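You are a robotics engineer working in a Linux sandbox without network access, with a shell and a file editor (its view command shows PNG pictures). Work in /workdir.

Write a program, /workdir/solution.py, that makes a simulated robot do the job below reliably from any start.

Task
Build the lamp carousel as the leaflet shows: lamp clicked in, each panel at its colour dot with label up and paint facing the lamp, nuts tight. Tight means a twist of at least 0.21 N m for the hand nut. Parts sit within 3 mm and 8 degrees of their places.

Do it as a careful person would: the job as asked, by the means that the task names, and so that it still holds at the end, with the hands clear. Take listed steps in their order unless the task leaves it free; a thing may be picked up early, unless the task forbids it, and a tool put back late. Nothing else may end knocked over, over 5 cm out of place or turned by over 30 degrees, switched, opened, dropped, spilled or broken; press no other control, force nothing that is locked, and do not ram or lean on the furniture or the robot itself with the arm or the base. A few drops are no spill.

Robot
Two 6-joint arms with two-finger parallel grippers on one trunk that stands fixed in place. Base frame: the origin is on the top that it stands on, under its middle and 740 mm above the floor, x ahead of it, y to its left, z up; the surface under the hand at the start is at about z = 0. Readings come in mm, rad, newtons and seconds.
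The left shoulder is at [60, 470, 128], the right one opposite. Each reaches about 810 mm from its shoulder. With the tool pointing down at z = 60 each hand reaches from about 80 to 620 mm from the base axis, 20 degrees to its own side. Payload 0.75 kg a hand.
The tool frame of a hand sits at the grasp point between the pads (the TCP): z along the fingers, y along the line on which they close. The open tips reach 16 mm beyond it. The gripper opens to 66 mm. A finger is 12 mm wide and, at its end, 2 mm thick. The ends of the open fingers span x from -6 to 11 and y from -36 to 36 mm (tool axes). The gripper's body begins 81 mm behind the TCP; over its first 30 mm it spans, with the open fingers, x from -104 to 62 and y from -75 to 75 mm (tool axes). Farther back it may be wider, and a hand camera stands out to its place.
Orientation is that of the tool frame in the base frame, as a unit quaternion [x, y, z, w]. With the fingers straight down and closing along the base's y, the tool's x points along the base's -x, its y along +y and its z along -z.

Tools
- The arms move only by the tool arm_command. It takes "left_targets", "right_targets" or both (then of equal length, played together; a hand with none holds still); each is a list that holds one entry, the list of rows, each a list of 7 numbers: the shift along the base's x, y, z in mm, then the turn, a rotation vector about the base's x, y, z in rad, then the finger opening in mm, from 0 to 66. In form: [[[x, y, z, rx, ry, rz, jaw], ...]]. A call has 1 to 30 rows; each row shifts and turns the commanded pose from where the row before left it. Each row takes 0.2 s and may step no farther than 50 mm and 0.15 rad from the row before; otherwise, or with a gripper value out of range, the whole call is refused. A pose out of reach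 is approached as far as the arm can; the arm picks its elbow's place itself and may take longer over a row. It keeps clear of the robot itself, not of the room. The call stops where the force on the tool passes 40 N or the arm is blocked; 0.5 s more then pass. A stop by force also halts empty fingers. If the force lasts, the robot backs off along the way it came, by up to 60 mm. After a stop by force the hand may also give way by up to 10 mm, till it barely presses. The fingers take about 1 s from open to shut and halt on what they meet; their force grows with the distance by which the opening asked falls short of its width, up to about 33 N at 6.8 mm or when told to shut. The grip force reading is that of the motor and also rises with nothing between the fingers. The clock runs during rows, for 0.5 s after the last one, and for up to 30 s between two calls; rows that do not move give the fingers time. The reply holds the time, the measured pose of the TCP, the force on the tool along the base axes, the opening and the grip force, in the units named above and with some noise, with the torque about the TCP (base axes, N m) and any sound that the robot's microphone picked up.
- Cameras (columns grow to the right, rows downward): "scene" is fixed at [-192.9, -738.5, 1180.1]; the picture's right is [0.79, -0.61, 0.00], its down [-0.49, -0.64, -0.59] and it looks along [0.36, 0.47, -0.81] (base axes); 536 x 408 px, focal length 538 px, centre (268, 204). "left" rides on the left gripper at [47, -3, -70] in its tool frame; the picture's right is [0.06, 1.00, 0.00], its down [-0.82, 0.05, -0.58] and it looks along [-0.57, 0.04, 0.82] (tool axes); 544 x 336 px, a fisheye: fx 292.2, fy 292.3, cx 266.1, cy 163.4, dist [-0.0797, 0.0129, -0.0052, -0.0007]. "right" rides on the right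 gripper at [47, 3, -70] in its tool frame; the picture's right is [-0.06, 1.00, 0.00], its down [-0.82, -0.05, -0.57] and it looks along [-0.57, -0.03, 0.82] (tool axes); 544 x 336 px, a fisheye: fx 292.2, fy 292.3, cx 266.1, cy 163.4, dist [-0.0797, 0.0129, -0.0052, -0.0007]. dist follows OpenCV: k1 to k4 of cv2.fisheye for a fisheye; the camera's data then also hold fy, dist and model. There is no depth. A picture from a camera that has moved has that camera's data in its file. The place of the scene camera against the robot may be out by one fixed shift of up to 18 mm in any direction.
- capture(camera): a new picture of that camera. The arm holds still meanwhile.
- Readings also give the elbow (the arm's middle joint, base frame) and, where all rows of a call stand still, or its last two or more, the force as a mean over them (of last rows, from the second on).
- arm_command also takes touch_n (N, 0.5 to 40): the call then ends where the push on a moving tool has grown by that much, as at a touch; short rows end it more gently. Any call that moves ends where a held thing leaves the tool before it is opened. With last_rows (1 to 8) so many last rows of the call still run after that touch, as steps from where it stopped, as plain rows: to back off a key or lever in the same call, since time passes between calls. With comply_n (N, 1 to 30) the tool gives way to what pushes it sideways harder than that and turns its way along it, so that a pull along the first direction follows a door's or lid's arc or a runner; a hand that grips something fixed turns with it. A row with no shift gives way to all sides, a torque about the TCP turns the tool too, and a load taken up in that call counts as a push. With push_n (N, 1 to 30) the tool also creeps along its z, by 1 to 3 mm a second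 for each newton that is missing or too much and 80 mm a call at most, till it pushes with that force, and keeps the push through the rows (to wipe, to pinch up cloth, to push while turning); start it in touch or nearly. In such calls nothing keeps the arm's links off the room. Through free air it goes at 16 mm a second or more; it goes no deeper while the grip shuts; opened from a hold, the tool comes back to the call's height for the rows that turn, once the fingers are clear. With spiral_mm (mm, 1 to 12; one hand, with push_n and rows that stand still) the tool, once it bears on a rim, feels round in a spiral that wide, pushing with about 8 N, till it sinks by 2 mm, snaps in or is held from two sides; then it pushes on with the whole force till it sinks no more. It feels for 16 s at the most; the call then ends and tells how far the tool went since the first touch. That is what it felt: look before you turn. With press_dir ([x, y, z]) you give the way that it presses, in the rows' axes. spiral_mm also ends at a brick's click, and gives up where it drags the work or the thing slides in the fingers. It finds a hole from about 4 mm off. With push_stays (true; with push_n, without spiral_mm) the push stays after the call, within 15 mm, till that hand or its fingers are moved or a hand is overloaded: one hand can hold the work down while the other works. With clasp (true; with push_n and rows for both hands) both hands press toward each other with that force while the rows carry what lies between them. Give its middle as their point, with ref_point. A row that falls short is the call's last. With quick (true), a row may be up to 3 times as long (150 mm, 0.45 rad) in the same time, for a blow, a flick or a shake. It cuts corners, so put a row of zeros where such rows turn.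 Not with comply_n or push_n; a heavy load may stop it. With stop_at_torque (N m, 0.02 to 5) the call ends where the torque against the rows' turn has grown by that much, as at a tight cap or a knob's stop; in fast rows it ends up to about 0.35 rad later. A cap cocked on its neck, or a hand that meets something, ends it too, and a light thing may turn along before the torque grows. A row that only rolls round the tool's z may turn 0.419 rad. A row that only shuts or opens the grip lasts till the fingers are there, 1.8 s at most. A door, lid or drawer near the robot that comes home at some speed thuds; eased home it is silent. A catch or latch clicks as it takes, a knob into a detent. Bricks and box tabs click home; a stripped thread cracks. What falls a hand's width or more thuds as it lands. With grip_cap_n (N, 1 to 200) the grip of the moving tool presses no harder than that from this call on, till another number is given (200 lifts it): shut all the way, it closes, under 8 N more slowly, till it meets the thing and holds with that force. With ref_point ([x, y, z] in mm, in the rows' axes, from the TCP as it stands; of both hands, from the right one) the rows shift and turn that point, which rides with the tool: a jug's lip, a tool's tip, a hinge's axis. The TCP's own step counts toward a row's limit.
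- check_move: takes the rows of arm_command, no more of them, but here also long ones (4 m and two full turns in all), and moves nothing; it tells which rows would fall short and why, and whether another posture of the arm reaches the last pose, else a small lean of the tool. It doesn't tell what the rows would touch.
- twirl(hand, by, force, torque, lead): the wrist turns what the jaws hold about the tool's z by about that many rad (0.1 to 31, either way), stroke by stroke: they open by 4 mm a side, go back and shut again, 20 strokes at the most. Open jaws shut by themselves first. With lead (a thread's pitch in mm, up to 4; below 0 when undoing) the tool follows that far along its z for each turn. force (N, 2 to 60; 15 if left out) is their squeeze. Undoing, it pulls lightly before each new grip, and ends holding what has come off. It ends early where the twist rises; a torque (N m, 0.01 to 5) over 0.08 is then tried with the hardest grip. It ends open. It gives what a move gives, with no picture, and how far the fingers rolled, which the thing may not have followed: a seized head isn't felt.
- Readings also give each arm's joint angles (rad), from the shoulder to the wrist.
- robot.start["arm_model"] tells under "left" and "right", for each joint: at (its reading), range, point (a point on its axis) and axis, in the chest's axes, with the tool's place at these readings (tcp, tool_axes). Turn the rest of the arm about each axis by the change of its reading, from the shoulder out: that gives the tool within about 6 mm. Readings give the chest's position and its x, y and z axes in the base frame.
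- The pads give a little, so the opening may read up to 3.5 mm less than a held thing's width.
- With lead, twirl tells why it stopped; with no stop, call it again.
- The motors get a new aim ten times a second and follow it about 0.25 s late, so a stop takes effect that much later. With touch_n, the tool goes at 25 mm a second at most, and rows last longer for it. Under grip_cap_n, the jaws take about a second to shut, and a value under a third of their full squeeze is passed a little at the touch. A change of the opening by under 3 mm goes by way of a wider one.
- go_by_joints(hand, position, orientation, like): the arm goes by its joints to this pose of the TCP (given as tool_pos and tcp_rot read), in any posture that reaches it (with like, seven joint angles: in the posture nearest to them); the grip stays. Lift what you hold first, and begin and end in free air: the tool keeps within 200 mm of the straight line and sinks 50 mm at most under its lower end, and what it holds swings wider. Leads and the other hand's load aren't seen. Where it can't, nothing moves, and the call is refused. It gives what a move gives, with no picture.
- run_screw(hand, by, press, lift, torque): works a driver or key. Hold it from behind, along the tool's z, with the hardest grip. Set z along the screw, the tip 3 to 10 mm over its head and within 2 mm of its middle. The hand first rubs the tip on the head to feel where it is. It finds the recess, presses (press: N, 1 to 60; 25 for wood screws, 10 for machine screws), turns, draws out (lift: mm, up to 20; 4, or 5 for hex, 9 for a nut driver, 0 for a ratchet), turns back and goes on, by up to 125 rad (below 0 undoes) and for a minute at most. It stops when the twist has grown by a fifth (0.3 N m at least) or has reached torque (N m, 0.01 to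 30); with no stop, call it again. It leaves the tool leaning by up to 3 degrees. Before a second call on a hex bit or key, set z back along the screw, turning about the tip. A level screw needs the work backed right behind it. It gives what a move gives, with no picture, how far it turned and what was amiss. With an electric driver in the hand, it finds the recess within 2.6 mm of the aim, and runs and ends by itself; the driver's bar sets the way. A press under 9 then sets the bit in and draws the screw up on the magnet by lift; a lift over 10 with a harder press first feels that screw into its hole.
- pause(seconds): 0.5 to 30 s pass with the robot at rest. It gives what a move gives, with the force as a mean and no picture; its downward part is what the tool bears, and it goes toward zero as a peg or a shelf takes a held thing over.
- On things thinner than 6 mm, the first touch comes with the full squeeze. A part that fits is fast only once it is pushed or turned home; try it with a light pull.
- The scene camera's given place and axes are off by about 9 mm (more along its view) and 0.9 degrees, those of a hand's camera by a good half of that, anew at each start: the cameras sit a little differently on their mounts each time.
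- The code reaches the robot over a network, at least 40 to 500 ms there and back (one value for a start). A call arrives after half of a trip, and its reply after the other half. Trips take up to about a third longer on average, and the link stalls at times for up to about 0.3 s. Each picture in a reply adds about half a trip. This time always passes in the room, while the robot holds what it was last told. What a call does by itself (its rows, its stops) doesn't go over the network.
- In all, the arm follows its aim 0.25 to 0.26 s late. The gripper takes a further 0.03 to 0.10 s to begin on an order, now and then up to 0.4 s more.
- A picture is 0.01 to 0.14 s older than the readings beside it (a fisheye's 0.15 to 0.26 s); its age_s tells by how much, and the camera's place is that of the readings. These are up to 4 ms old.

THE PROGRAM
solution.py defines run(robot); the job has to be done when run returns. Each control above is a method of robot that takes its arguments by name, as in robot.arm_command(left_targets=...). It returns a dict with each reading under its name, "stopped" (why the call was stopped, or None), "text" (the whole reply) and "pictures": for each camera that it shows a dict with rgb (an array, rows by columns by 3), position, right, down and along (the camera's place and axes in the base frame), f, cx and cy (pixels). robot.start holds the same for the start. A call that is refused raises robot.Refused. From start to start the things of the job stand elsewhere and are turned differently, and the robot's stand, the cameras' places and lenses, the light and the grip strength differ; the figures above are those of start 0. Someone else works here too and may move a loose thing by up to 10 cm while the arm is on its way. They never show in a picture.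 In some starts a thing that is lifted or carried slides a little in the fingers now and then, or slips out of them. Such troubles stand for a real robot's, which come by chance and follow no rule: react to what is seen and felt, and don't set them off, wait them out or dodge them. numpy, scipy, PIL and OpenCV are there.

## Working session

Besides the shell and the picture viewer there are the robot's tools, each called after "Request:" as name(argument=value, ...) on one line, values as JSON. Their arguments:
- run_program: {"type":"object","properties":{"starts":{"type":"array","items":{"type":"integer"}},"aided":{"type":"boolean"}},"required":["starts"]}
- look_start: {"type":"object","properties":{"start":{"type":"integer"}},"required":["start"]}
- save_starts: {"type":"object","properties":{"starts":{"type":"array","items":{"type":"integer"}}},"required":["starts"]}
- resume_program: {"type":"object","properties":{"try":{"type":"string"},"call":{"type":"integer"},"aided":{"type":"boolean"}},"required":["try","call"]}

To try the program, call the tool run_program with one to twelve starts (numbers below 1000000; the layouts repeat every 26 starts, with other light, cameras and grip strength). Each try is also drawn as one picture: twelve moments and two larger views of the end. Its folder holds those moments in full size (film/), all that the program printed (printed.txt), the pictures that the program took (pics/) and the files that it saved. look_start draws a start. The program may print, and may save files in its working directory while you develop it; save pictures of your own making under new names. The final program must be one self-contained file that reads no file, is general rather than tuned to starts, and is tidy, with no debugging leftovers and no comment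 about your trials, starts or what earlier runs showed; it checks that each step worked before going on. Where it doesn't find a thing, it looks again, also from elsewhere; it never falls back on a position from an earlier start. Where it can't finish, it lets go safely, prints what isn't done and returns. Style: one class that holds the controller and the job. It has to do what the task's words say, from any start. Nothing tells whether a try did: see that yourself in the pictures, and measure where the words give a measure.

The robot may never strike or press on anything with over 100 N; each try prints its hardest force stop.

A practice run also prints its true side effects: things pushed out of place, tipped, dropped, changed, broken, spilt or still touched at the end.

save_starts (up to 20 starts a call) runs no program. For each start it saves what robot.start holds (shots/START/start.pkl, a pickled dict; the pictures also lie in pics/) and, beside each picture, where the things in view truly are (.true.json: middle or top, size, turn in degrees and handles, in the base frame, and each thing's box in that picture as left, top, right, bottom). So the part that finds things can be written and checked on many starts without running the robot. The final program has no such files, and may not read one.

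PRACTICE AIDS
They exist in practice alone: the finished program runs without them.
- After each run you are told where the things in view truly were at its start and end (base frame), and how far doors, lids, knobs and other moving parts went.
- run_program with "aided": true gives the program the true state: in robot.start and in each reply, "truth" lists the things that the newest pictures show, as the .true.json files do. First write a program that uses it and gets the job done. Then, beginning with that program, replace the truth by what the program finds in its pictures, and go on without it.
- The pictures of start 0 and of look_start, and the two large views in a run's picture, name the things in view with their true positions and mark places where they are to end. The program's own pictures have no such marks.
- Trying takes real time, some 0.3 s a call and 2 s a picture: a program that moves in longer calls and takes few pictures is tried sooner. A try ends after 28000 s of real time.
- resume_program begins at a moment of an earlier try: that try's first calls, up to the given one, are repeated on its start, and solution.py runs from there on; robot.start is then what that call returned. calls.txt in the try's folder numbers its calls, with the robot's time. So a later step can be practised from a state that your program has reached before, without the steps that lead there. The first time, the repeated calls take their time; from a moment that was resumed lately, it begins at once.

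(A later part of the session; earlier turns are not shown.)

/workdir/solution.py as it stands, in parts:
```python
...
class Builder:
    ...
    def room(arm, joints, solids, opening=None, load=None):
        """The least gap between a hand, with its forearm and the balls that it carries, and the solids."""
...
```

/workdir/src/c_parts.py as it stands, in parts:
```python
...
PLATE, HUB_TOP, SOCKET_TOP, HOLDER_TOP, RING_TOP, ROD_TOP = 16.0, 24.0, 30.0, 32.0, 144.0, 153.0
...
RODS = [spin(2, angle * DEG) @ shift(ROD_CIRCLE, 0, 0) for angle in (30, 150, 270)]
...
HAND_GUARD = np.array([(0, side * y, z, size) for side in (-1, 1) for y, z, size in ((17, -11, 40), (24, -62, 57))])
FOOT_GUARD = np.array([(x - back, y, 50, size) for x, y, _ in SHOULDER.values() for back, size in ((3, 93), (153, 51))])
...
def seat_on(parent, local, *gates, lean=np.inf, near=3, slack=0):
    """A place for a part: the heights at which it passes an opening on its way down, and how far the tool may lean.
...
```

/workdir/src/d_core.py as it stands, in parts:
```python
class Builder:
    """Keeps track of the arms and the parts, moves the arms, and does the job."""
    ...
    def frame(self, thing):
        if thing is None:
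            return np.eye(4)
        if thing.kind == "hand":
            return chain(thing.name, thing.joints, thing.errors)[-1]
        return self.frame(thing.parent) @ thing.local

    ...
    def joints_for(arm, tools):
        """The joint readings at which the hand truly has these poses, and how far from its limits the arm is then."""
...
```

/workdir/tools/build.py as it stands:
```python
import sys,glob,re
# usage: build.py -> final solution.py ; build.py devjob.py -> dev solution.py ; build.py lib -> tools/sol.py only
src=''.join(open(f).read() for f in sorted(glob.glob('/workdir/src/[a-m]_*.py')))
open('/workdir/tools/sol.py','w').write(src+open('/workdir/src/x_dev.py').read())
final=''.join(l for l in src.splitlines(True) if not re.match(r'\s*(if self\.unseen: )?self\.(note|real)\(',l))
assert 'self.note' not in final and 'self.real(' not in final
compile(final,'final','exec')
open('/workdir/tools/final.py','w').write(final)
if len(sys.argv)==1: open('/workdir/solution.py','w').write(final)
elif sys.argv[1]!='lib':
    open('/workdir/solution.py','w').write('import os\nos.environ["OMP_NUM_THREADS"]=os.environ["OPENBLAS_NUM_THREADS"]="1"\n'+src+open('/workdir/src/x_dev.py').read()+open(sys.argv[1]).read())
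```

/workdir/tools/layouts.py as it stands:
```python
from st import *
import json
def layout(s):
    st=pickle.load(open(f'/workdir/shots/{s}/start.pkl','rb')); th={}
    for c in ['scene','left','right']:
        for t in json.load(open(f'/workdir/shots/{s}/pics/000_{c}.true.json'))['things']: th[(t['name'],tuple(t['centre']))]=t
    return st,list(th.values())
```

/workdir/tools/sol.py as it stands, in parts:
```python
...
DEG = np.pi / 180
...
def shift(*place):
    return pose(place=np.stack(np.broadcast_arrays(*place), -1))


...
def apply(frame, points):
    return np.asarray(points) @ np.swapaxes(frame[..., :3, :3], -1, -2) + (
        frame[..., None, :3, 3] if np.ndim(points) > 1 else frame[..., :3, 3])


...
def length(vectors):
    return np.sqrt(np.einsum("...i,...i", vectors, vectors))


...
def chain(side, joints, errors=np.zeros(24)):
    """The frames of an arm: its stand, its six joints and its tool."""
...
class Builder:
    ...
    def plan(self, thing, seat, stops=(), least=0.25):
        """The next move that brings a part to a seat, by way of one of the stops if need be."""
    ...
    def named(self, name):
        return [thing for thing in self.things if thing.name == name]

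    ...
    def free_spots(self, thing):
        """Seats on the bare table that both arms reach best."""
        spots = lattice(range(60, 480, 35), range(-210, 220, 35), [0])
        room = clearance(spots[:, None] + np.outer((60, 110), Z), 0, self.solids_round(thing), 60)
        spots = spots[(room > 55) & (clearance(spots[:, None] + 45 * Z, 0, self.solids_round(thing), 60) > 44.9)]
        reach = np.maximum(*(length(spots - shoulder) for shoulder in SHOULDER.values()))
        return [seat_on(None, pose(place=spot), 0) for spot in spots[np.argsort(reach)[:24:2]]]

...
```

```bash
cd /workdir && cat > tmp/p5.py <<'EOF'
import sys; sys.path.insert(0,'/workdir/tools')
from dry import *
import pickle,glob,sol,types,re
sys.modules.setdefault('solution',sol)
class U(pickle.Unpickler):
    def find_class(s,m,n):
        try: return super().find_class(m,n)
        except Exception: return getattr(sol,n)
def load(run,call):
    fs=[f for f in sorted(glob.glob(f'runs/{run}/st/*.pkl')) if int(f[-8:-4])<=call]
    st=U(open(fs[-1],'rb')).load()[0]; b=Builder.__new__(Builder); b.__dict__.update(st); b.note=lambda *a:None; b.misfits=[]; return b
def seats(b): return [seat_on(b.base, rod @ shift(0, 0, ROD_TOP - 3), 3, lean=7 * DEG) for rod in RODS]
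def show(m,b,nut):
    T=b.frame(nut)@m.grip; g=(length(apply(chain(m.arm.name,b.joints_for(m.arm,T)[0])[7],HAND_GUARD[:,:3])[...,None,:]-F0[:,:3])-HAND_GUARD[:,3:]-F0[:,3]).min()
    return f'{m.arm.name[0]} {m.merit:.3f} lean{np.arccos(-m.grip[2,2]*.99999)/DEG:.0f} g{g:.0f}'
F0=FOOT_GUARD.copy()
if sys.argv[1]=='a':
  for run,call in (('032_start251',812),('033_start260',812),('033_start256',805),('032_start242',930),('033_start262',840)):
    b=load(run,call); nut=min(b.named('nut'),key=lambda n:length(b.frame(n)[:2,3]-(60,-470)))
    for on in (0,1):
        FOOT_GUARD[:,2]=50 if on else -900
        print(run,b.frame(nut)[:3,3].round(),on,[show(b.plan(nut,s,b.free_spots(nut)),b,nut) for s in seats(b)],flush=True)
else:
  b=load('033_start259',886); nut=min(b.named('nut'),key=lambda n:length(b.frame(n)[:2,3]-(60,-470))); S=max(seats(b),key=lambda s:b.plan(nut,s).merit)
  for a in (30,70,110,130,145):
    row=[]
    for r in (122,130,140,150,165):
        nut.local=shift(60+r*np.cos(a*DEG),-470+r*np.sin(a*DEG),0); t=[]
        for on in (0,1):
            FOOT_GUARD[:,2]=50 if on else -900; t.append(show(b.plan(nut,S,b.free_spots(nut)[:5]),b,nut))
        print(a,r,t,flush=True)
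EOF
(timeout 200 python3 tmp/p5.py a > tmp/o1.txt 2>&1 & timeout 200 python3 tmp/p5.py b > tmp/o2.txt 2>&1; wait); cat tmp/o1.txt tmp/o2.txt
```

```text
032_start251 [ 158. -360.   -0.] 0 ['r 0.086 lean0 g-1', 'r 0.134 lean0 g-1', 'r 0.381 lean0 g-1']
032_start251 [ 158. -360.   -0.] 1 ['r 0.086 lean12 g13', 'r 0.121 lean12 g13', 'r 0.122 lean12 g13']
033_start260 [ -49. -332.   -0.] 0 ['r 0.057 lean0 g25', 'r 0.261 lean4 g6', 'r 0.488 lean0 g25']
033_start260 [ -49. -332.   -0.] 1 ['r 0.057 lean0 g25', 'r 0.261 lean4 g6', 'r 0.488 lean0 g25']
033_start256 [ -16. -329.   -0.] 0 ['r 0.448 lean0 g7', 'r 0.259 lean0 g7', 'r 0.138 lean0 g7']
033_start256 [ -16. -329.   -0.] 1 ['r 0.448 lean0 g7', 'r 0.259 lean0 g7', 'r 0.138 lean0 g7']
032_start242 [ 183. -360.   -0.] 0 ['r 0.143 lean0 g22', 'r 0.445 lean0 g22', 'r 0.112 lean4 g0']
032_start242 [ 183. -360.   -0.] 1 ['r 0.143 lean0 g22', 'r 0.445 lean0 g22', 'r 0.111 lean4 g5']
033_start262 [  71. -311.   -0.] 0 ['r 0.109 lean4 g-4', 'r 0.227 lean0 g17', 'r 0.453 lean0 g17']
033_start262 [  71. -311.   -0.] 1 ['r 0.109 lean4 g6', 'r 0.227 lean0 g17', 'r 0.453 lean0 g17']
30 122 ['r 0.064 lean24 g7', 'r 0.064 lean24 g7']
30 130 ['r 0.116 lean12 g6', 'r 0.116 lean12 g6']
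30 140 ['r 0.382 lean0 g-10', 'r 0.123 lean12 g16']
30 150 ['r 0.415 lean0 g12', 'r 0.415 lean0 g12']
30 165 ['r 0.459 lean0 g26', 'r 0.459 lean0 g26']
70 122 ['l 0.000 lean0 g164', 'l 0.000 lean0 g164']
70 130 ['r 0.117 lean12 g3', 'r 0.088 lean12 g3']
70 140 ['r 0.359 lean0 g-13', 'r 0.123 lean12 g13']
70 150 ['r 0.418 lean0 g8', 'r 0.418 lean0 g8']
70 165 ['r 0.461 lean0 g23', 'r 0.461 lean0 g23']
110 122 ['l 0.000 lean0 g163', 'l 0.000 lean0 g163']
110 130 ['r 0.116 lean12 g1', 'r 0.087 lean24 g11']
110 140 ['r 0.357 lean0 g-15', 'r 0.123 lean12 g11']
110 150 ['r 0.416 lean0 g6', 'r 0.416 lean0 g6']
110 165 ['r 0.460 lean0 g21', 'r 0.460 lean0 g21']
130 122 ['l 0.000 lean0 g168', 'l 0.000 lean0 g168']
130 130 ['r 0.116 lean12 g-2', 'r 0.087 lean24 g6']
130 140 ['r 0.355 lean0 g-18', 'r 0.122 lean12 g6']
130 150 ['r 0.414 lean0 g3', 'r 0.323 lean0 g3']
130 165 ['r 0.458 lean0 g13', 'r 0.458 lean0 g13']
145 122 ['l 0.000 lean0 g172', 'l 0.000 lean0 g172']
145 130 ['r 0.115 lean12 g-34', 'l 0.000 lean0 g173']
145 140 ['r 0.354 lean0 g-31', 'r 0.014 lean32 g5']
145 150 ['r 0.413 lean0 g-30', 'r 0.086 lean24 g7']
145 165 ['r 0.456 lean0 g-24', 'r 0.121 lean12 g9']
```

```bash
cd /workdir && python3 tools/build.py && python3 tools/lint.py && diff bak/final_034.py solution.py; cp solution.py bak/final_039.py; cp -r src bak/src_19
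```

```text
unused const _
undefined set()
2504 lines; >140: 0 >130: 0 >120: 0
727a728,730
> # The robot halts a hand where these balls on it would meet those round the foot of an arm.
> HAND_GUARD = np.array([(0, side * y, z, size) for side in (-1, 1) for y, z, size in ((17, -11, 40), (24, -62, 57))])
> FOOT_GUARD = np.array([(x - back, y, 50, size) for x, y, _ in SHOULDER.values() for back, size in ((3, 93), (153, 51))])
1151c1154
<         """The least gap between a hand, with its forearm and the balls that it carries, and the solids."""
---
>         """The least gap from a hand, with its forearm and the balls that it carries, to the solids and the guards."""
1157c1160,1162
<         return clearance(centres, np.r_[own[:, 3], [45] * 4], solids)
---
>         guards = apply(chain(arm.name, joints)[7], HAND_GUARD[:, :3])[..., None, :]
>         gaps = length(guards - FOOT_GUARD[:, :3]) - HAND_GUARD[:, 3:] - FOOT_GUARD[:, 3]
>         return np.minimum(clearance(centres, np.r_[own[:, 3], [45] * 4], solids), gaps.min((-1, -2)))
```

Request:
run_program(starts=[289,294,300,302,303,304,305,308,311,312,314,327])

```text
start 289: the program ran to its end; ended at 2177 s after 1026 calls; force stops 0; side effects: none; picture: runs/039_start289/film.png
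truly, at the start (base frame, mm): carousel base middle [270.0, -21.0, 77.0], turned -91.0 degrees; red exposure panel middle [227.0, 266.0, 68.0], turned -100.0 degrees; blue exposure panel middle [141.0, 218.0, 68.0], turned -100.0 degrees; orange exposure panel middle [216.0, 205.0, 68.0], turned -100.0 degrees; green exposure panel middle [156.0, 279.0, 68.0], turned -100.0 degrees; purple exposure panel middle [237.0, 327.0, 68.0], turned -100.0 degrees; narrow filter tube middle [423.0, -118.0, 57.0], turned -43.0 degrees; wide filter tube middle [306.0, -277.0, 57.0], turned 88.0 degrees; filter lid middle [225.0, -425.0, 9.0], turned -52.0 degrees; spacer tube middle [388.0, -235.0, 67.0], turned -92.0 degrees; spacer tube middle [387.0, -287.0, 67.0], turned -92.0 degrees; spacer tube middle [385.0, -339.0, 67.0], turned -92.0 degrees; top ring middle [427.0, 295.0, 17.0], turned -94.0 degrees; xenon lamp middle [390.0, -183.0, 69.0], turned -92.0 degrees; hand nut middle [103.0, -131.0, 8.0], turned 21.0 degrees; hand nut middle [66.0, -242.0, 8.0], turned 174.0 degrees
truly, at the end (base frame, mm): carousel base middle [270.0, -35.0, 77.0], turned -94.0 degrees; red exposure panel middle [304.0, -105.0, 76.0], turned -154.0 degrees; yellow exposure panel middle [348.0, -41.0, 76.0], turned -94.0 degrees; blue exposure panel middle [314.0, 31.0, 76.0], turned -34.0 degrees; orange exposure panel middle [236.0, 36.0, 76.0], turned 26.0 degrees; green exposure panel middle [192.0, -29.0, 76.0], turned 86.0 degrees; purple exposure panel middle [227.0, -99.0, 76.0], turned 145.0 degrees; wide filter tube middle [270.0, -34.0, 73.0], turned 101.0 degrees; filter lid middle [270.0, -34.0, 132.0], turned -40.0 degrees; spacer tube middle [354.0, 6.0, 77.0],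 turned -24.0 degrees; spacer tube middle [264.0, -127.0, 77.0], turned -115.0 degrees; spacer tube middle [193.0, 18.0, 77.0], turned -40.0 degrees; top ring middle [270.0, -35.0, 141.0], turned -94.0 degrees; hand nut middle [193.0, 18.0, 152.0], turned -33.0 degrees; hand nut middle [354.0, 6.0, 152.0], turned -172.0 degrees; hand nut middle [263.0, -127.0, 152.0], turned -136.0 degrees
Trying again: the left arm has no free way.
The carousel is built.

start 294: the program ran to its end; ended at 1606 s after 927 calls; force stops 0; side effects: none; picture: runs/039_start294/film.png
truly, at the start (base frame, mm): carousel base middle [261.0, -25.0, 77.0], turned 0.0 degrees; red exposure panel middle [267.0, 302.0, 68.0], turned -71.0 degrees; yellow exposure panel middle [175.0, 336.0, 68.0], turned -71.0 degrees; blue exposure panel middle [215.0, 219.0, 68.0], turned -71.0 degrees; orange exposure panel middle [287.0, 243.0, 68.0], turned -71.0 degrees; green exposure panel middle [199.0, 279.0, 68.0], turned -71.0 degrees; purple exposure panel middle [247.0, 361.0, 68.0], turned -71.0 degrees; narrow filter tube middle [452.0, 55.0, 57.0], turned 78.0 degrees; wide filter tube middle [55.0, -111.0, 57.0], turned 53.0 degrees; filter lid middle [442.0, -104.0, 9.0], turned 51.0 degrees; spacer tube middle [365.0, -272.0, 67.0], turned -104.0 degrees; spacer tube middle [353.0, -322.0, 67.0], turned -104.0 degrees; spacer tube middle [340.0, -373.0, 67.0], turned -104.0 degrees; top ring middle [485.0, 308.0, 17.0], turned -83.0 degrees; xenon lamp middle [378.0, -221.0, 69.0], turned -104.0 degrees; hand nut middle [126.0, -199.0, 8.0], turned -13.0 degrees
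truly, at the end (base frame, mm): carousel base middle [261.0, -30.0, 77.0], turned -3.0 degrees; red exposure panel middle [331.0, 7.0, 76.0], turned -63.0 degrees; yellow exposure panel middle [264.0, 48.0, 76.0], turned -3.0 degrees; blue exposure panel middle [195.0, 12.0, 76.0], turned 58.0 degrees; orange exposure panel middle [192.0, -65.0, 76.0], turned 118.0 degrees; green exposure panel middle [259.0, -107.0, 76.0], turned 177.0 degrees; purple exposure panel middle [327.0, -71.0, 76.0], turned -123.0 degrees; wide filter tube middle [262.0, -30.0, 73.0], turned 20.0 degrees; filter lid middle [262.0, -29.0, 132.0], turned 18.0 degrees; spacer tube middle [212.0, -108.0, 77.0], turned 11.0 degrees; spacer tube middle [355.0, -34.0, 77.0], turned -64.0 degrees; spacer tube middle [219.0, 53.0, 77.0], turned -70.0 degrees; top ring middle [261.0, -30.0, 141.0], turned -122.0 degrees; hand nut middle [219.0, 53.0, 152.0], turned 15.0 degrees; hand nut middle [354.0, -34.0, 152.0], turned 173.0 degrees; hand nut middle [211.0, -108.0, 152.0], turned 125.0 degrees
The carousel is built.

start 300: the program ran to its end; ended at 1666 s after 896 calls; force stops 0; side effects: none; picture: runs/039_start300/film.png
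truly, at the start (base frame, mm): carousel base middle [287.0, -61.0, 77.0], turned -86.0 degrees; red exposure panel middle [213.0, 221.0, 68.0], turned -60.0 degrees; yellow exposure panel middle [116.0, 237.0, 68.0], turned -60.0 degrees; blue exposure panel middle [178.0, 130.0, 68.0], turned -60.0 degrees; orange exposure panel middle [244.0, 167.0, 68.0], turned -60.0 degrees; green exposure panel middle [150.0, 185.0, 68.0], turned -60.0 degrees; purple exposure panel middle [182.0, 275.0, 68.0], turned -60.0 degrees; narrow filter tube middle [258.0, -503.0, 57.0], turned -62.0 degrees; wide filter tube middle [470.0, -444.0, 57.0], turned -123.0 degrees; filter lid middle [179.0, -299.0, 9.0], turned -10.0 degrees; spacer tube middle [387.0, -271.0, 67.0], turned -86.0 degrees; spacer tube middle [391.0, -323.0, 67.0], turned -86.0 degrees; spacer tube middle [395.0, -375.0, 67.0], turned -86.0 degrees; top ring middle [439.0, 222.0, 17.0], turned -80.0 degrees; xenon lamp middle [384.0, -219.0, 69.0], turned -86.0 degrees; hand nut middle [102.0, -166.0, 8.0], turned -23.0 degrees
truly, at the end (base frame, mm): carousel base middle [289.0, -68.0, 77.0], turned -90.0 degrees; red exposure panel middle [328.0, -136.0, 76.0], turned -150.0 degrees; yellow exposure panel middle [367.0, -68.0, 76.0], turned -90.0 degrees; blue exposure panel middle [328.0, 0.0, 76.0], turned -30.0 degrees; orange exposure panel middle [250.0, -1.0, 76.0], turned 30.0 degrees; green exposure panel middle [211.0, -69.0, 76.0], turned 90.0 degrees; purple exposure panel middle [250.0, -135.0, 76.0], turned 150.0 degrees; wide filter tube middle [290.0, -69.0, 73.0], turned -63.0 degrees; filter lid middle [290.0, -68.0, 132.0], turned -56.0 degrees; spacer tube middle [289.0,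 -161.0, 77.0], turned -129.0 degrees; spacer tube middle [370.0, -22.0, 77.0], turned 0.0 degrees; spacer tube middle [209.0, -21.0, 77.0], turned -35.0 degrees; top ring middle [289.0, -68.0, 141.0], turned 149.0 degrees; hand nut middle [370.0, -22.0, 152.0], turned -82.0 degrees; hand nut middle [289.0, -161.0, 152.0], turned -101.0 degrees; hand nut middle [209.0, -22.0, 152.0], turned -16.0 degrees
The carousel is built.

start 302: the program ran to its end; ended at 1617 s after 947 calls; force stops 0; side effects: none; picture: runs/039_start302/film.png
truly, at the start (base frame, mm): carousel base middle [322.0, -15.0, 77.0], turned -83.0 degrees; red exposure panel middle [271.0, 290.0, 68.0], turned -91.0 degrees; yellow exposure panel middle [197.0, 354.0, 68.0], turned -91.0 degrees; blue exposure panel middle [194.0, 230.0, 68.0], turned -91.0 degrees; orange exposure panel middle [270.0, 228.0, 68.0], turned -91.0 degrees; green exposure panel middle [200.0, 292.0, 68.0], turned -91.0 degrees; purple exposure panel middle [273.0, 352.0, 68.0], turned -91.0 degrees; narrow filter tube middle [161.0, -5.0, 57.0], turned -157.0 degrees; wide filter tube middle [61.0, -286.0, 57.0], turned -83.0 degrees; filter lid middle [390.0, -418.0, 9.0], turned 85.0 degrees; spacer tube middle [370.0, -229.0, 67.0], turned -90.0 degrees; spacer tube middle [370.0, -281.0, 67.0], turned -90.0 degrees; spacer tube middle [370.0, -333.0, 67.0], turned -90.0 degrees; top ring middle [469.0, 299.0, 17.0], turned -110.0 degrees; xenon lamp middle [370.0, -177.0, 69.0], turned -90.0 degrees; hand nut middle [157.0, -129.0, 8.0], turned 173.0 degrees
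truly, at the end (base frame, mm): carousel base middle [322.0, -16.0, 77.0], turned -83.0 degrees; red exposure panel middle [369.0, -78.0, 76.0], turned -142.0 degrees; yellow exposure panel middle [400.0, -5.0, 76.0], turned -82.0 degrees; blue exposure panel middle [352.0, 57.0, 76.0], turned -22.0 degrees; orange exposure panel middle [275.0, 46.0, 76.0], turned 38.0 degrees; green exposure panel middle [245.0, -25.0, 76.0], turned 97.0 degrees; purple exposure panel middle [292.0, -87.0, 76.0], turned 157.0 degrees; wide filter tube middle [322.0, -16.0, 73.0], turned -121.0 degrees; filter lid middle [322.0, -16.0, 132.0], turned 137.0 degrees; spacer tube middle [236.0, 21.0, 77.0], turned -26.0 degrees; spacer tube middle [335.0, -108.0, 77.0], turned -120.0 degrees; spacer tube middle [396.0, 41.0, 77.0], turned -41.0 degrees; top ring middle [322.0, -15.0, 141.0], turned 157.0 degrees; hand nut middle [396.0, 41.0, 152.0], turned -175.0 degrees; hand nut middle [236.0, 20.0, 152.0], turned 143.0 degrees; hand nut middle [334.0, -108.0, 152.0], turned -119.0 degrees
The carousel is built.

start 303: the program ran to its end; ended at 1912 s after 1058 calls; force stops 0; side effects: none; picture: runs/039_start303/film.png
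truly, at the start (base frame, mm): carousel base middle [304.0, -8.0, 77.0], turned -91.0 degrees; red exposure panel middle [265.0, 242.0, 68.0], turned -68.0 degrees; yellow exposure panel middle [171.0, 271.0, 68.0], turned -68.0 degrees; blue exposure panel middle [217.0, 156.0, 68.0], turned -68.0 degrees; orange exposure panel middle [288.0, 184.0, 68.0], turned -68.0 degrees; green exposure panel middle [198.0, 215.0, 68.0], turned -68.0 degrees; purple exposure panel middle [241.0, 299.0, 68.0], turned -68.0 degrees; narrow filter tube middle [147.0, -71.0, 57.0], turned 73.0 degrees; wide filter tube middle [31.0, -197.0, 57.0], turned -42.0 degrees; filter lid middle [165.0, -223.0, 9.0], turned -63.0 degrees; spacer tube middle [386.0, -236.0, 67.0], turned -93.0 degrees; spacer tube middle [383.0, -288.0, 67.0], turned -93.0 degrees; spacer tube middle [380.0, -340.0, 67.0], turned -93.0 degrees; top ring middle [479.0, 291.0, 17.0], turned -92.0 degrees; xenon lamp middle [390.0, -184.0, 69.0], turned -93.0 degrees; hand nut middle [280.0, -193.0, 8.0], turned 121.0 degrees
truly, at the end (base frame, mm): carousel base middle [305.0, -9.0, 77.0], turned -92.0 degrees; red exposure panel middle [341.0, -79.0, 76.0], turned -152.0 degrees; yellow exposure panel middle [383.0, -11.0, 76.0], turned -92.0 degrees; blue exposure panel middle [346.0, 57.0, 76.0], turned -32.0 degrees; orange exposure panel middle [268.0, 60.0, 76.0], turned 28.0 degrees; green exposure panel middle [227.0, -6.0, 76.0], turned 88.0 degrees; purple exposure panel middle [264.0, -76.0, 76.0], turned 148.0 degrees; wide filter tube middle [304.0, -10.0, 73.0], turned -73.0 degrees; filter lid middle [304.0, -9.0, 132.0], turned -124.0 degrees; spacer tube middle [302.0, -102.0,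 77.0], turned -115.0 degrees; spacer tube middle [387.0, 35.0, 77.0], turned 0.0 degrees; spacer tube middle [226.0, 40.0, 77.0], turned -42.0 degrees; top ring middle [304.0, -9.0, 141.0], turned -91.0 degrees; hand nut middle [387.0, 34.0, 152.0], turned 153.0 degrees; hand nut middle [226.0, 40.0, 152.0], turned -29.0 degrees; hand nut middle [302.0, -102.0, 152.0], turned -1.0 degrees
The carousel is built.

start 304: the program ran to its end; ended at 1783 s after 931 calls; force stops 0; side effects: none; picture: runs/039_start304/film.png
truly, at the start (base frame, mm): carousel base middle [281.0, -7.0, 77.0], turned -87.0 degrees; red exposure panel middle [275.0, 272.0, 68.0], turned -101.0 degrees; yellow exposure panel middle [212.0, 348.0, 68.0], turned -101.0 degrees; blue exposure panel middle [188.0, 226.0, 68.0], turned -101.0 degrees; orange exposure panel middle [263.0, 211.0, 68.0], turned -101.0 degrees; green exposure panel middle [204.0, 286.0, 68.0], turned -101.0 degrees; purple exposure panel middle [287.0, 333.0, 68.0], turned -101.0 degrees; narrow filter tube middle [259.0, -168.0, 57.0], turned -73.0 degrees; wide filter tube middle [140.0, -353.0, 57.0], turned -88.0 degrees; filter lid middle [442.0, -330.0, 9.0], turned -163.0 degrees; spacer tube middle [348.0, -234.0, 67.0], turned -84.0 degrees; spacer tube middle [353.0, -286.0, 67.0], turned -84.0 degrees; spacer tube middle [358.0, -338.0, 67.0], turned -84.0 degrees; top ring middle [477.0, 280.0, 17.0], turned -89.0 degrees; xenon lamp middle [343.0, -183.0, 69.0], turned -84.0 degrees; hand nut middle [95.0, -187.0, 8.0], turned 69.0 degrees
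truly, at the end (base frame, mm): carousel base middle [281.0, -9.0, 77.0], turned -87.0 degrees; red exposure panel middle [324.0, -73.0, 76.0], turned -147.0 degrees; yellow exposure panel middle [359.0, -5.0, 76.0], turned -87.0 degrees; blue exposure panel middle [316.0, 61.0, 76.0], turned -27.0 degrees; orange exposure panel middle [238.0, 56.0, 76.0], turned 33.0 degrees; green exposure panel middle [203.0, -12.0, 76.0], turned 94.0 degrees; purple exposure panel middle [245.0, -78.0, 76.0], turned 153.0 degrees; wide filter tube middle [281.0, -9.0, 73.0], turned 155.0 degrees; filter lid middle [281.0, -9.0, 132.0], turned 178.0 degrees; spacer tube middle [286.0, -101.0, 77.0], turned -108.0 degrees; spacer tube middle [358.0, 43.0, 77.0], turned 6.0 degrees; spacer tube middle [198.0, 34.0, 77.0], turned -33.0 degrees; top ring middle [280.0, -9.0, 141.0], turned -86.0 degrees; hand nut middle [358.0, 42.0, 152.0], turned 82.0 degrees; hand nut middle [286.0, -102.0, 152.0], turned -169.0 degrees; hand nut middle [198.0, 33.0, 152.0], turned -139.0 degrees
Trying again: the lid isn't where it was.
The carousel is built.

start 305: the program ran to its end; ended at 1877 s after 1093 calls; force stops 0; side effects: none; picture: runs/039_start305/film.png
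truly, at the start (base frame, mm): carousel base middle [268.0, -12.0, 77.0], turned -94.0 degrees; red exposure panel middle [218.0, 250.0, 68.0], turned -90.0 degrees; yellow exposure panel middle [142.0, 312.0, 68.0], turned -90.0 degrees; blue exposure panel middle [142.0, 188.0, 68.0], turned -90.0 degrees; orange exposure panel middle [218.0, 188.0, 68.0], turned -90.0 degrees; green exposure panel middle [146.0, 250.0, 68.0], turned -90.0 degrees; purple exposure panel middle [218.0, 312.0, 68.0], turned -90.0 degrees; narrow filter tube middle [484.0, -446.0, 57.0], turned 37.0 degrees; wide filter tube middle [95.0, -324.0, 57.0], turned 179.0 degrees; filter lid middle [331.0, -194.0, 9.0], turned -64.0 degrees; spacer tube middle [427.0, -240.0, 67.0], turned -91.0 degrees; spacer tube middle [426.0, -292.0, 67.0], turned -91.0 degrees; spacer tube middle [425.0, -344.0, 67.0], turned -91.0 degrees; top ring middle [438.0, 272.0, 17.0], turned -87.0 degrees; xenon lamp middle [428.0, -188.0, 69.0], turned -91.0 degrees; hand nut middle [260.0, -181.0, 8.0], turned -149.0 degrees
truly, at the end (base frame, mm): carousel base middle [263.0, -18.0, 77.0], turned -89.0 degrees; red exposure panel middle [303.0, -85.0, 76.0], turned -149.0 degrees; blue exposure panel middle [300.0, 50.0, 76.0], turned -29.0 degrees; orange exposure panel middle [223.0, 49.0, 76.0], turned 31.0 degrees; green exposure panel middle [185.0, -19.0, 76.0], turned 91.0 degrees; purple exposure panel middle [225.0, -86.0, 76.0], turned 151.0 degrees; wide filter tube middle [262.0, -17.0, 73.0], turned -61.0 degrees; filter lid middle [262.0, -17.0, 132.0], turned 28.0 degrees; spacer tube middle [181.0, 28.0, 77.0], turned -37.0 degrees; spacer tube middle [343.0, 30.0, 77.0], turned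 0.0 degrees; spacer tube middle [264.0, -110.0, 77.0], turned -112.0 degrees; top ring middle [263.0, -18.0, 141.0], turned -89.0 degrees; hand nut middle [264.0, -111.0, 152.0], turned -107.0 degrees; hand nut middle [182.0, 28.0, 152.0], turned -119.0 degrees; panel holder middle [180.0, 254.0, 12.0], turned -90.0 degrees; lamp stand middle [423.0, -269.0, 20.0], turned -91.0 degrees
The carousel is built.

start 308: the program ran to its end; ended at 1819 s after 963 calls; force stops 0; side effects: none; picture: runs/039_start308/film.png
truly, at the start (base frame, mm): carousel base middle [263.0, -20.0, 77.0], turned 88.0 degrees; red exposure panel middle [174.0, 292.0, 68.0], turned -58.0 degrees; yellow exposure panel middle [77.0, 305.0, 68.0], turned -58.0 degrees; blue exposure panel middle [142.0, 199.0, 68.0], turned -58.0 degrees; orange exposure panel middle [207.0, 240.0, 68.0], turned -58.0 degrees; green exposure panel middle [113.0, 254.0, 68.0], turned -58.0 degrees; purple exposure panel middle [141.0, 345.0, 68.0], turned -58.0 degrees; narrow filter tube middle [385.0, -186.0, 57.0], turned -101.0 degrees; wide filter tube middle [183.0, -403.0, 57.0], turned 68.0 degrees; filter lid middle [395.0, -339.0, 9.0], turned 175.0 degrees; spacer tube middle [294.0, -274.0, 67.0], turned -90.0 degrees; spacer tube middle [294.0, -326.0, 67.0], turned -90.0 degrees; spacer tube middle [294.0, -378.0, 67.0], turned -90.0 degrees; top ring middle [467.0, 277.0, 17.0], turned -99.0 degrees; xenon lamp middle [294.0, -222.0, 69.0], turned -90.0 degrees; hand nut middle [206.0, -226.0, 8.0], turned 97.0 degrees
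truly, at the end (base frame, mm): carousel base middle [260.0, -21.0, 77.0], turned 90.0 degrees; red exposure panel middle [220.0, 46.0, 76.0], turned 31.0 degrees; yellow exposure panel middle [182.0, -21.0, 76.0], turned 90.0 degrees; blue exposure panel middle [222.0, -88.0, 76.0], turned 150.0 degrees; orange exposure panel middle [299.0, -88.0, 76.0], turned -150.0 degrees; green exposure panel middle [338.0, -20.0, 76.0], turned -89.0 degrees; purple exposure panel middle [299.0, 47.0, 76.0], turned -29.0 degrees; wide filter tube middle [259.0, -21.0, 73.0], turned -22.0 degrees; filter lid middle [259.0, -20.0, 132.0], turned -95.0 degrees; spacer tube middle [179.0, -67.0, 77.0], turned -104.0 degrees; spacer tube middle [260.0, 73.0, 77.0], turned -77.0 degrees; top ring middle [260.0, -20.0, 141.0], turned -150.0 degrees; hand nut middle [260.0, 72.0, 152.0], turned -2.0 degrees; hand nut middle [179.0, -67.0, 152.0], turned 158.0 degrees; lamp stand middle [291.0, -302.0, 20.0], turned -89.0 degrees; panel holder middle [143.0, 275.0, 12.0], turned -58.0 degrees
The carousel is built.

start 311: the program ran to its end; ended at 1605 s after 956 calls; force stops 0; side effects: none; picture: runs/039_start311/film.png
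truly, at the start (base frame, mm): carousel base middle [308.0, 32.0, 77.0], turned 90.0 degrees; red exposure panel middle [229.0, 298.0, 68.0], turned -73.0 degrees; yellow exposure panel middle [139.0, 336.0, 68.0], turned -73.0 degrees; blue exposure panel middle [174.0, 217.0, 68.0], turned -73.0 degrees; orange exposure panel middle [247.0, 239.0, 68.0], turned -73.0 degrees; green exposure panel middle [160.0, 278.0, 68.0], turned -73.0 degrees; purple exposure panel middle [211.0, 358.0, 68.0], turned -73.0 degrees; narrow filter tube middle [83.0, 60.0, 57.0], turned 116.0 degrees; wide filter tube middle [171.0, -191.0, 57.0], turned -90.0 degrees; filter lid middle [384.0, -132.0, 9.0], turned -130.0 degrees; spacer tube middle [268.0, -186.0, 67.0], turned -84.0 degrees; spacer tube middle [274.0, -238.0, 67.0], turned -84.0 degrees; spacer tube middle [279.0, -290.0, 67.0], turned -84.0 degrees; top ring middle [429.0, 341.0, 17.0], turned -95.0 degrees; xenon lamp middle [263.0, -135.0, 69.0], turned -84.0 degrees; hand nut middle [163.0, -43.0, 8.0], turned 157.0 degrees
truly, at the end (base frame, mm): carousel base middle [307.0, 33.0, 77.0], turned 92.0 degrees; red exposure panel middle [266.0, 99.0, 76.0], turned 32.0 degrees; yellow exposure panel middle [229.0, 30.0, 76.0], turned 92.0 degrees; blue exposure panel middle [270.0, -36.0, 76.0], turned 152.0 degrees; orange exposure panel middle [348.0, -33.0, 76.0], turned -149.0 degrees; green exposure panel middle [385.0, 35.0, 76.0], turned -89.0 degrees; purple exposure panel middle [344.0, 101.0, 76.0], turned -29.0 degrees; wide filter tube middle [307.0, 33.0, 73.0], turned -104.0 degrees; filter lid middle [307.0, 33.0, 132.0], turned -143.0 degrees; spacer tube middle [305.0, 126.0, 77.0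], turned -106.0 degrees; spacer tube middle [228.0, -15.0, 77.0], turned -103.0 degrees; spacer tube middle [389.0, -11.0, 77.0], turned -69.0 degrees; top ring middle [307.0, 32.0, 141.0], turned -148.0 degrees; hand nut middle [304.0, 126.0, 152.0], turned -119.0 degrees; hand nut middle [389.0, -11.0, 152.0], turned 160.0 degrees; hand nut middle [228.0, -16.0, 152.0], turned 158.0 degrees
The carousel is built.

start 312: the program ran to its end; ended at 2228 s after 986 calls; force stops 0; side effects: none; picture: runs/039_start312/film.png
truly, at the start (base frame, mm): carousel base middle [191.0, -5.0, 77.0], turned -92.0 degrees; red exposure panel middle [89.0, 270.0, 68.0], turned -57.0 degrees; yellow exposure panel middle [-9.0, 280.0, 68.0], turned -57.0 degrees; blue exposure panel middle [59.0, 176.0, 68.0], turned -57.0 degrees; orange exposure panel middle [123.0, 218.0, 68.0], turned -57.0 degrees; green exposure panel middle [29.0, 230.0, 68.0], turned -57.0 degrees; purple exposure panel middle [55.0, 321.0, 68.0], turned -57.0 degrees; narrow filter tube middle [191.0, -347.0, 57.0], turned 87.0 degrees; wide filter tube middle [349.0, -95.0, 57.0], turned -73.0 degrees; filter lid middle [183.0, -244.0, 9.0], turned 173.0 degrees; spacer tube middle [267.0, -244.0, 67.0], turned -81.0 degrees; spacer tube middle [275.0, -296.0, 67.0], turned -81.0 degrees; spacer tube middle [283.0, -347.0, 67.0], turned -81.0 degrees; top ring middle [323.0, 326.0, 17.0], turned -100.0 degrees; xenon lamp middle [259.0, -193.0, 69.0], turned -81.0 degrees; hand nut middle [-44.0, -100.0, 8.0], turned 111.0 degrees
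truly, at the end (base frame, mm): carousel base middle [193.0, -13.0, 77.0], turned -95.0 degrees; red exposure panel middle [226.0, -83.0, 76.0], turned -155.0 degrees; yellow exposure panel middle [270.0, -20.0, 76.0], turned -95.0 degrees; blue exposure panel middle [238.0, 51.0, 76.0], turned -35.0 degrees; orange exposure panel middle [159.0, 58.0, 76.0], turned 25.0 degrees; green exposure panel middle [115.0, -6.0, 76.0], turned 85.0 degrees; purple exposure panel middle [148.0, -77.0, 76.0], turned 145.0 degrees; wide filter tube middle [193.0, -12.0, 73.0], turned -47.0 degrees; filter lid middle [192.0, -12.0, 132.0], turned -144.0 degrees; spacer tube middle [184.0, -105.0, 77.0], turned -140.0 degrees; spacer tube middle [117.0, 41.0, 77.0], turned -46.0 degrees; spacer tube middle [277.0, 27.0, 77.0], turned -8.0 degrees; top ring middle [193.0, -12.0, 141.0], turned -95.0 degrees; xenon lamp middle [193.0, -13.0, 79.0], turned -65.0 degrees; hand nut middle [184.0, -105.0, 152.0], turned -56.0 degrees; hand nut middle [277.0, 26.0, 152.0], turned 140.0 degrees
Trying again: the right arm stopped: out of reach.
The carousel is built.

start 314: the program ran to its end; ended at 1955 s after 1013 calls; force stops 0; side effects: none; picture: runs/039_start314/film.png
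truly, at the start (base frame, mm): carousel base middle [249.0, -23.0, 77.0], turned -90.0 degrees; red exposure panel middle [201.0, 270.0, 68.0], turned -88.0 degrees; yellow exposure panel middle [123.0, 330.0, 68.0], turned -88.0 degrees; blue exposure panel middle [127.0, 206.0, 68.0], turned -88.0 degrees; orange exposure panel middle [203.0, 208.0, 68.0], turned -88.0 degrees; green exposure panel middle [129.0, 268.0, 68.0], turned -88.0 degrees; purple exposure panel middle [199.0, 332.0, 68.0], turned -88.0 degrees; narrow filter tube middle [336.0, -173.0, 57.0], turned 106.0 degrees; wide filter tube middle [406.0, -88.0, 57.0], turned -145.0 degrees; filter lid middle [279.0, -283.0, 9.0], turned 179.0 degrees; spacer tube middle [425.0, -252.0, 67.0], turned -80.0 degrees; spacer tube middle [434.0, -303.0, 67.0], turned -80.0 degrees; spacer tube middle [443.0, -354.0, 67.0], turned -80.0 degrees; top ring middle [417.0, 346.0, 17.0], turned -102.0 degrees; xenon lamp middle [416.0, -200.0, 69.0], turned -80.0 degrees; hand nut middle [163.0, -186.0, 8.0], turned -154.0 degrees
truly, at the end (base frame, mm): carousel base middle [247.0, -26.0, 77.0], turned -88.0 degrees; red exposure panel middle [289.0, -92.0, 76.0], turned -148.0 degrees; yellow exposure panel middle [325.0, -24.0, 76.0], turned -88.0 degrees; blue exposure panel middle [283.0, 43.0, 76.0], turned -28.0 degrees; orange exposure panel middle [206.0, 40.0, 76.0], turned 32.0 degrees; green exposure panel middle [169.0, -29.0, 76.0], turned 92.0 degrees; purple exposure panel middle [210.0, -95.0, 76.0], turned 152.0 degrees; wide filter tube middle [248.0, -26.0, 73.0], turned -129.0 degrees; filter lid middle [248.0, -26.0, 132.0], turned -179.0 degrees; spacer tube middle [327.0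, 23.0, 77.0], turned 2.0 degrees; spacer tube middle [165.0, 18.0, 77.0], turned -36.0 degrees; spacer tube middle [250.0, -119.0, 77.0], turned -88.0 degrees; top ring middle [248.0, -27.0, 141.0], turned 152.0 degrees; hand nut middle [250.0, -119.0, 152.0], turned 45.0 degrees; hand nut middle [165.0, 18.0, 152.0], turned 32.0 degrees; hand nut middle [326.0, 23.0, 152.0], turned 94.0 degrees
Trying again: the nut isn't where it was.
The carousel is built.

start 327: the program ran to its end; ended at 2231 s after 1203 calls; force stops 0; side effects: none; picture: runs/039_start327/film.png
truly, at the start (base frame, mm): carousel base middle [346.0, -65.0, 77.0], turned 172.0 degrees; red exposure panel middle [295.0, 198.0, 68.0], turned -96.0 degrees; yellow exposure panel middle [226.0, 267.0, 68.0], turned -96.0 degrees; blue exposure panel middle [213.0, 144.0, 68.0], turned -96.0 degrees; orange exposure panel middle [289.0, 136.0, 68.0], turned -96.0 degrees; green exposure panel middle [224.0, 205.0, 68.0], turned -96.0 degrees; purple exposure panel middle [301.0, 259.0, 68.0], turned -96.0 degrees; narrow filter tube middle [221.0, -449.0, 57.0], turned -77.0 degrees; wide filter tube middle [248.0, -379.0, 57.0], turned 96.0 degrees; filter lid middle [444.0, -342.0, 9.0], turned 32.0 degrees; spacer tube middle [335.0, -332.0, 67.0], turned -76.0 degrees; spacer tube middle [347.0, -382.0, 67.0], turned -76.0 degrees; spacer tube middle [359.0, -433.0, 67.0], turned -76.0 degrees; top ring middle [496.0, 228.0, 17.0], turned -95.0 degrees; xenon lamp middle [323.0, -281.0, 69.0], turned -76.0 degrees; hand nut middle [258.0, -234.0, 8.0], turned 83.0 degrees
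truly, at the end (base frame, mm): carousel base middle [347.0, -64.0, 77.0], turned 174.0 degrees; red exposure panel middle [275.0, -94.0, 76.0], turned 114.0 degrees; yellow exposure panel middle [339.0, -141.0, 76.0], turned 173.0 degrees; blue exposure panel middle [411.0, -109.0, 76.0], turned -126.0 degrees; orange exposure panel middle [418.0, -32.0, 76.0], turned -66.0 degrees; green exposure panel middle [355.0, 14.0, 76.0], turned -6.0 degrees; purple exposure panel middle [284.0, -17.0, 76.0], turned 54.0 degrees; wide filter tube middle [348.0, -63.0, 73.0], turned 120.0 degrees; filter lid middle [347.0, -63.0, 132.0], turned 26.0 degrees; spacer tube middle [402.0, 11.0, 77.0], turned 89.0 degrees; spacer tube middle [385.0, -148.0, 77.0], turned -82.0 degrees; spacer tube middle [255.0, -53.0, 77.0], turned 8.0 degrees; top ring middle [347.0, -63.0, 141.0], turned 174.0 degrees; hand nut middle [402.0, 11.0, 152.0], turned -177.0 degrees; hand nut middle [385.0, -149.0, 152.0], turned -47.0 degrees; hand nut middle [65.0, -357.0, 8.0], turned 143.0 degrees
Trying again: the nut isn't where it was.
Trying again: no grip brings the nut to its place.
Trying again: no grip brings the nut to its place.
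Trying again: no grip brings the nut to its place.
Trying again: no grip brings the nut to its place.
Trying again: no grip brings the nut to its place.
Trying again: no grip brings the nut to its place.
Trying again: no grip brings the nut to its place.
Trying again: no grip brings the nut to its place.
Trying again: no grip brings the nut to its place.
Stopped: gave up on the nut. Not done: nut, last look.
```

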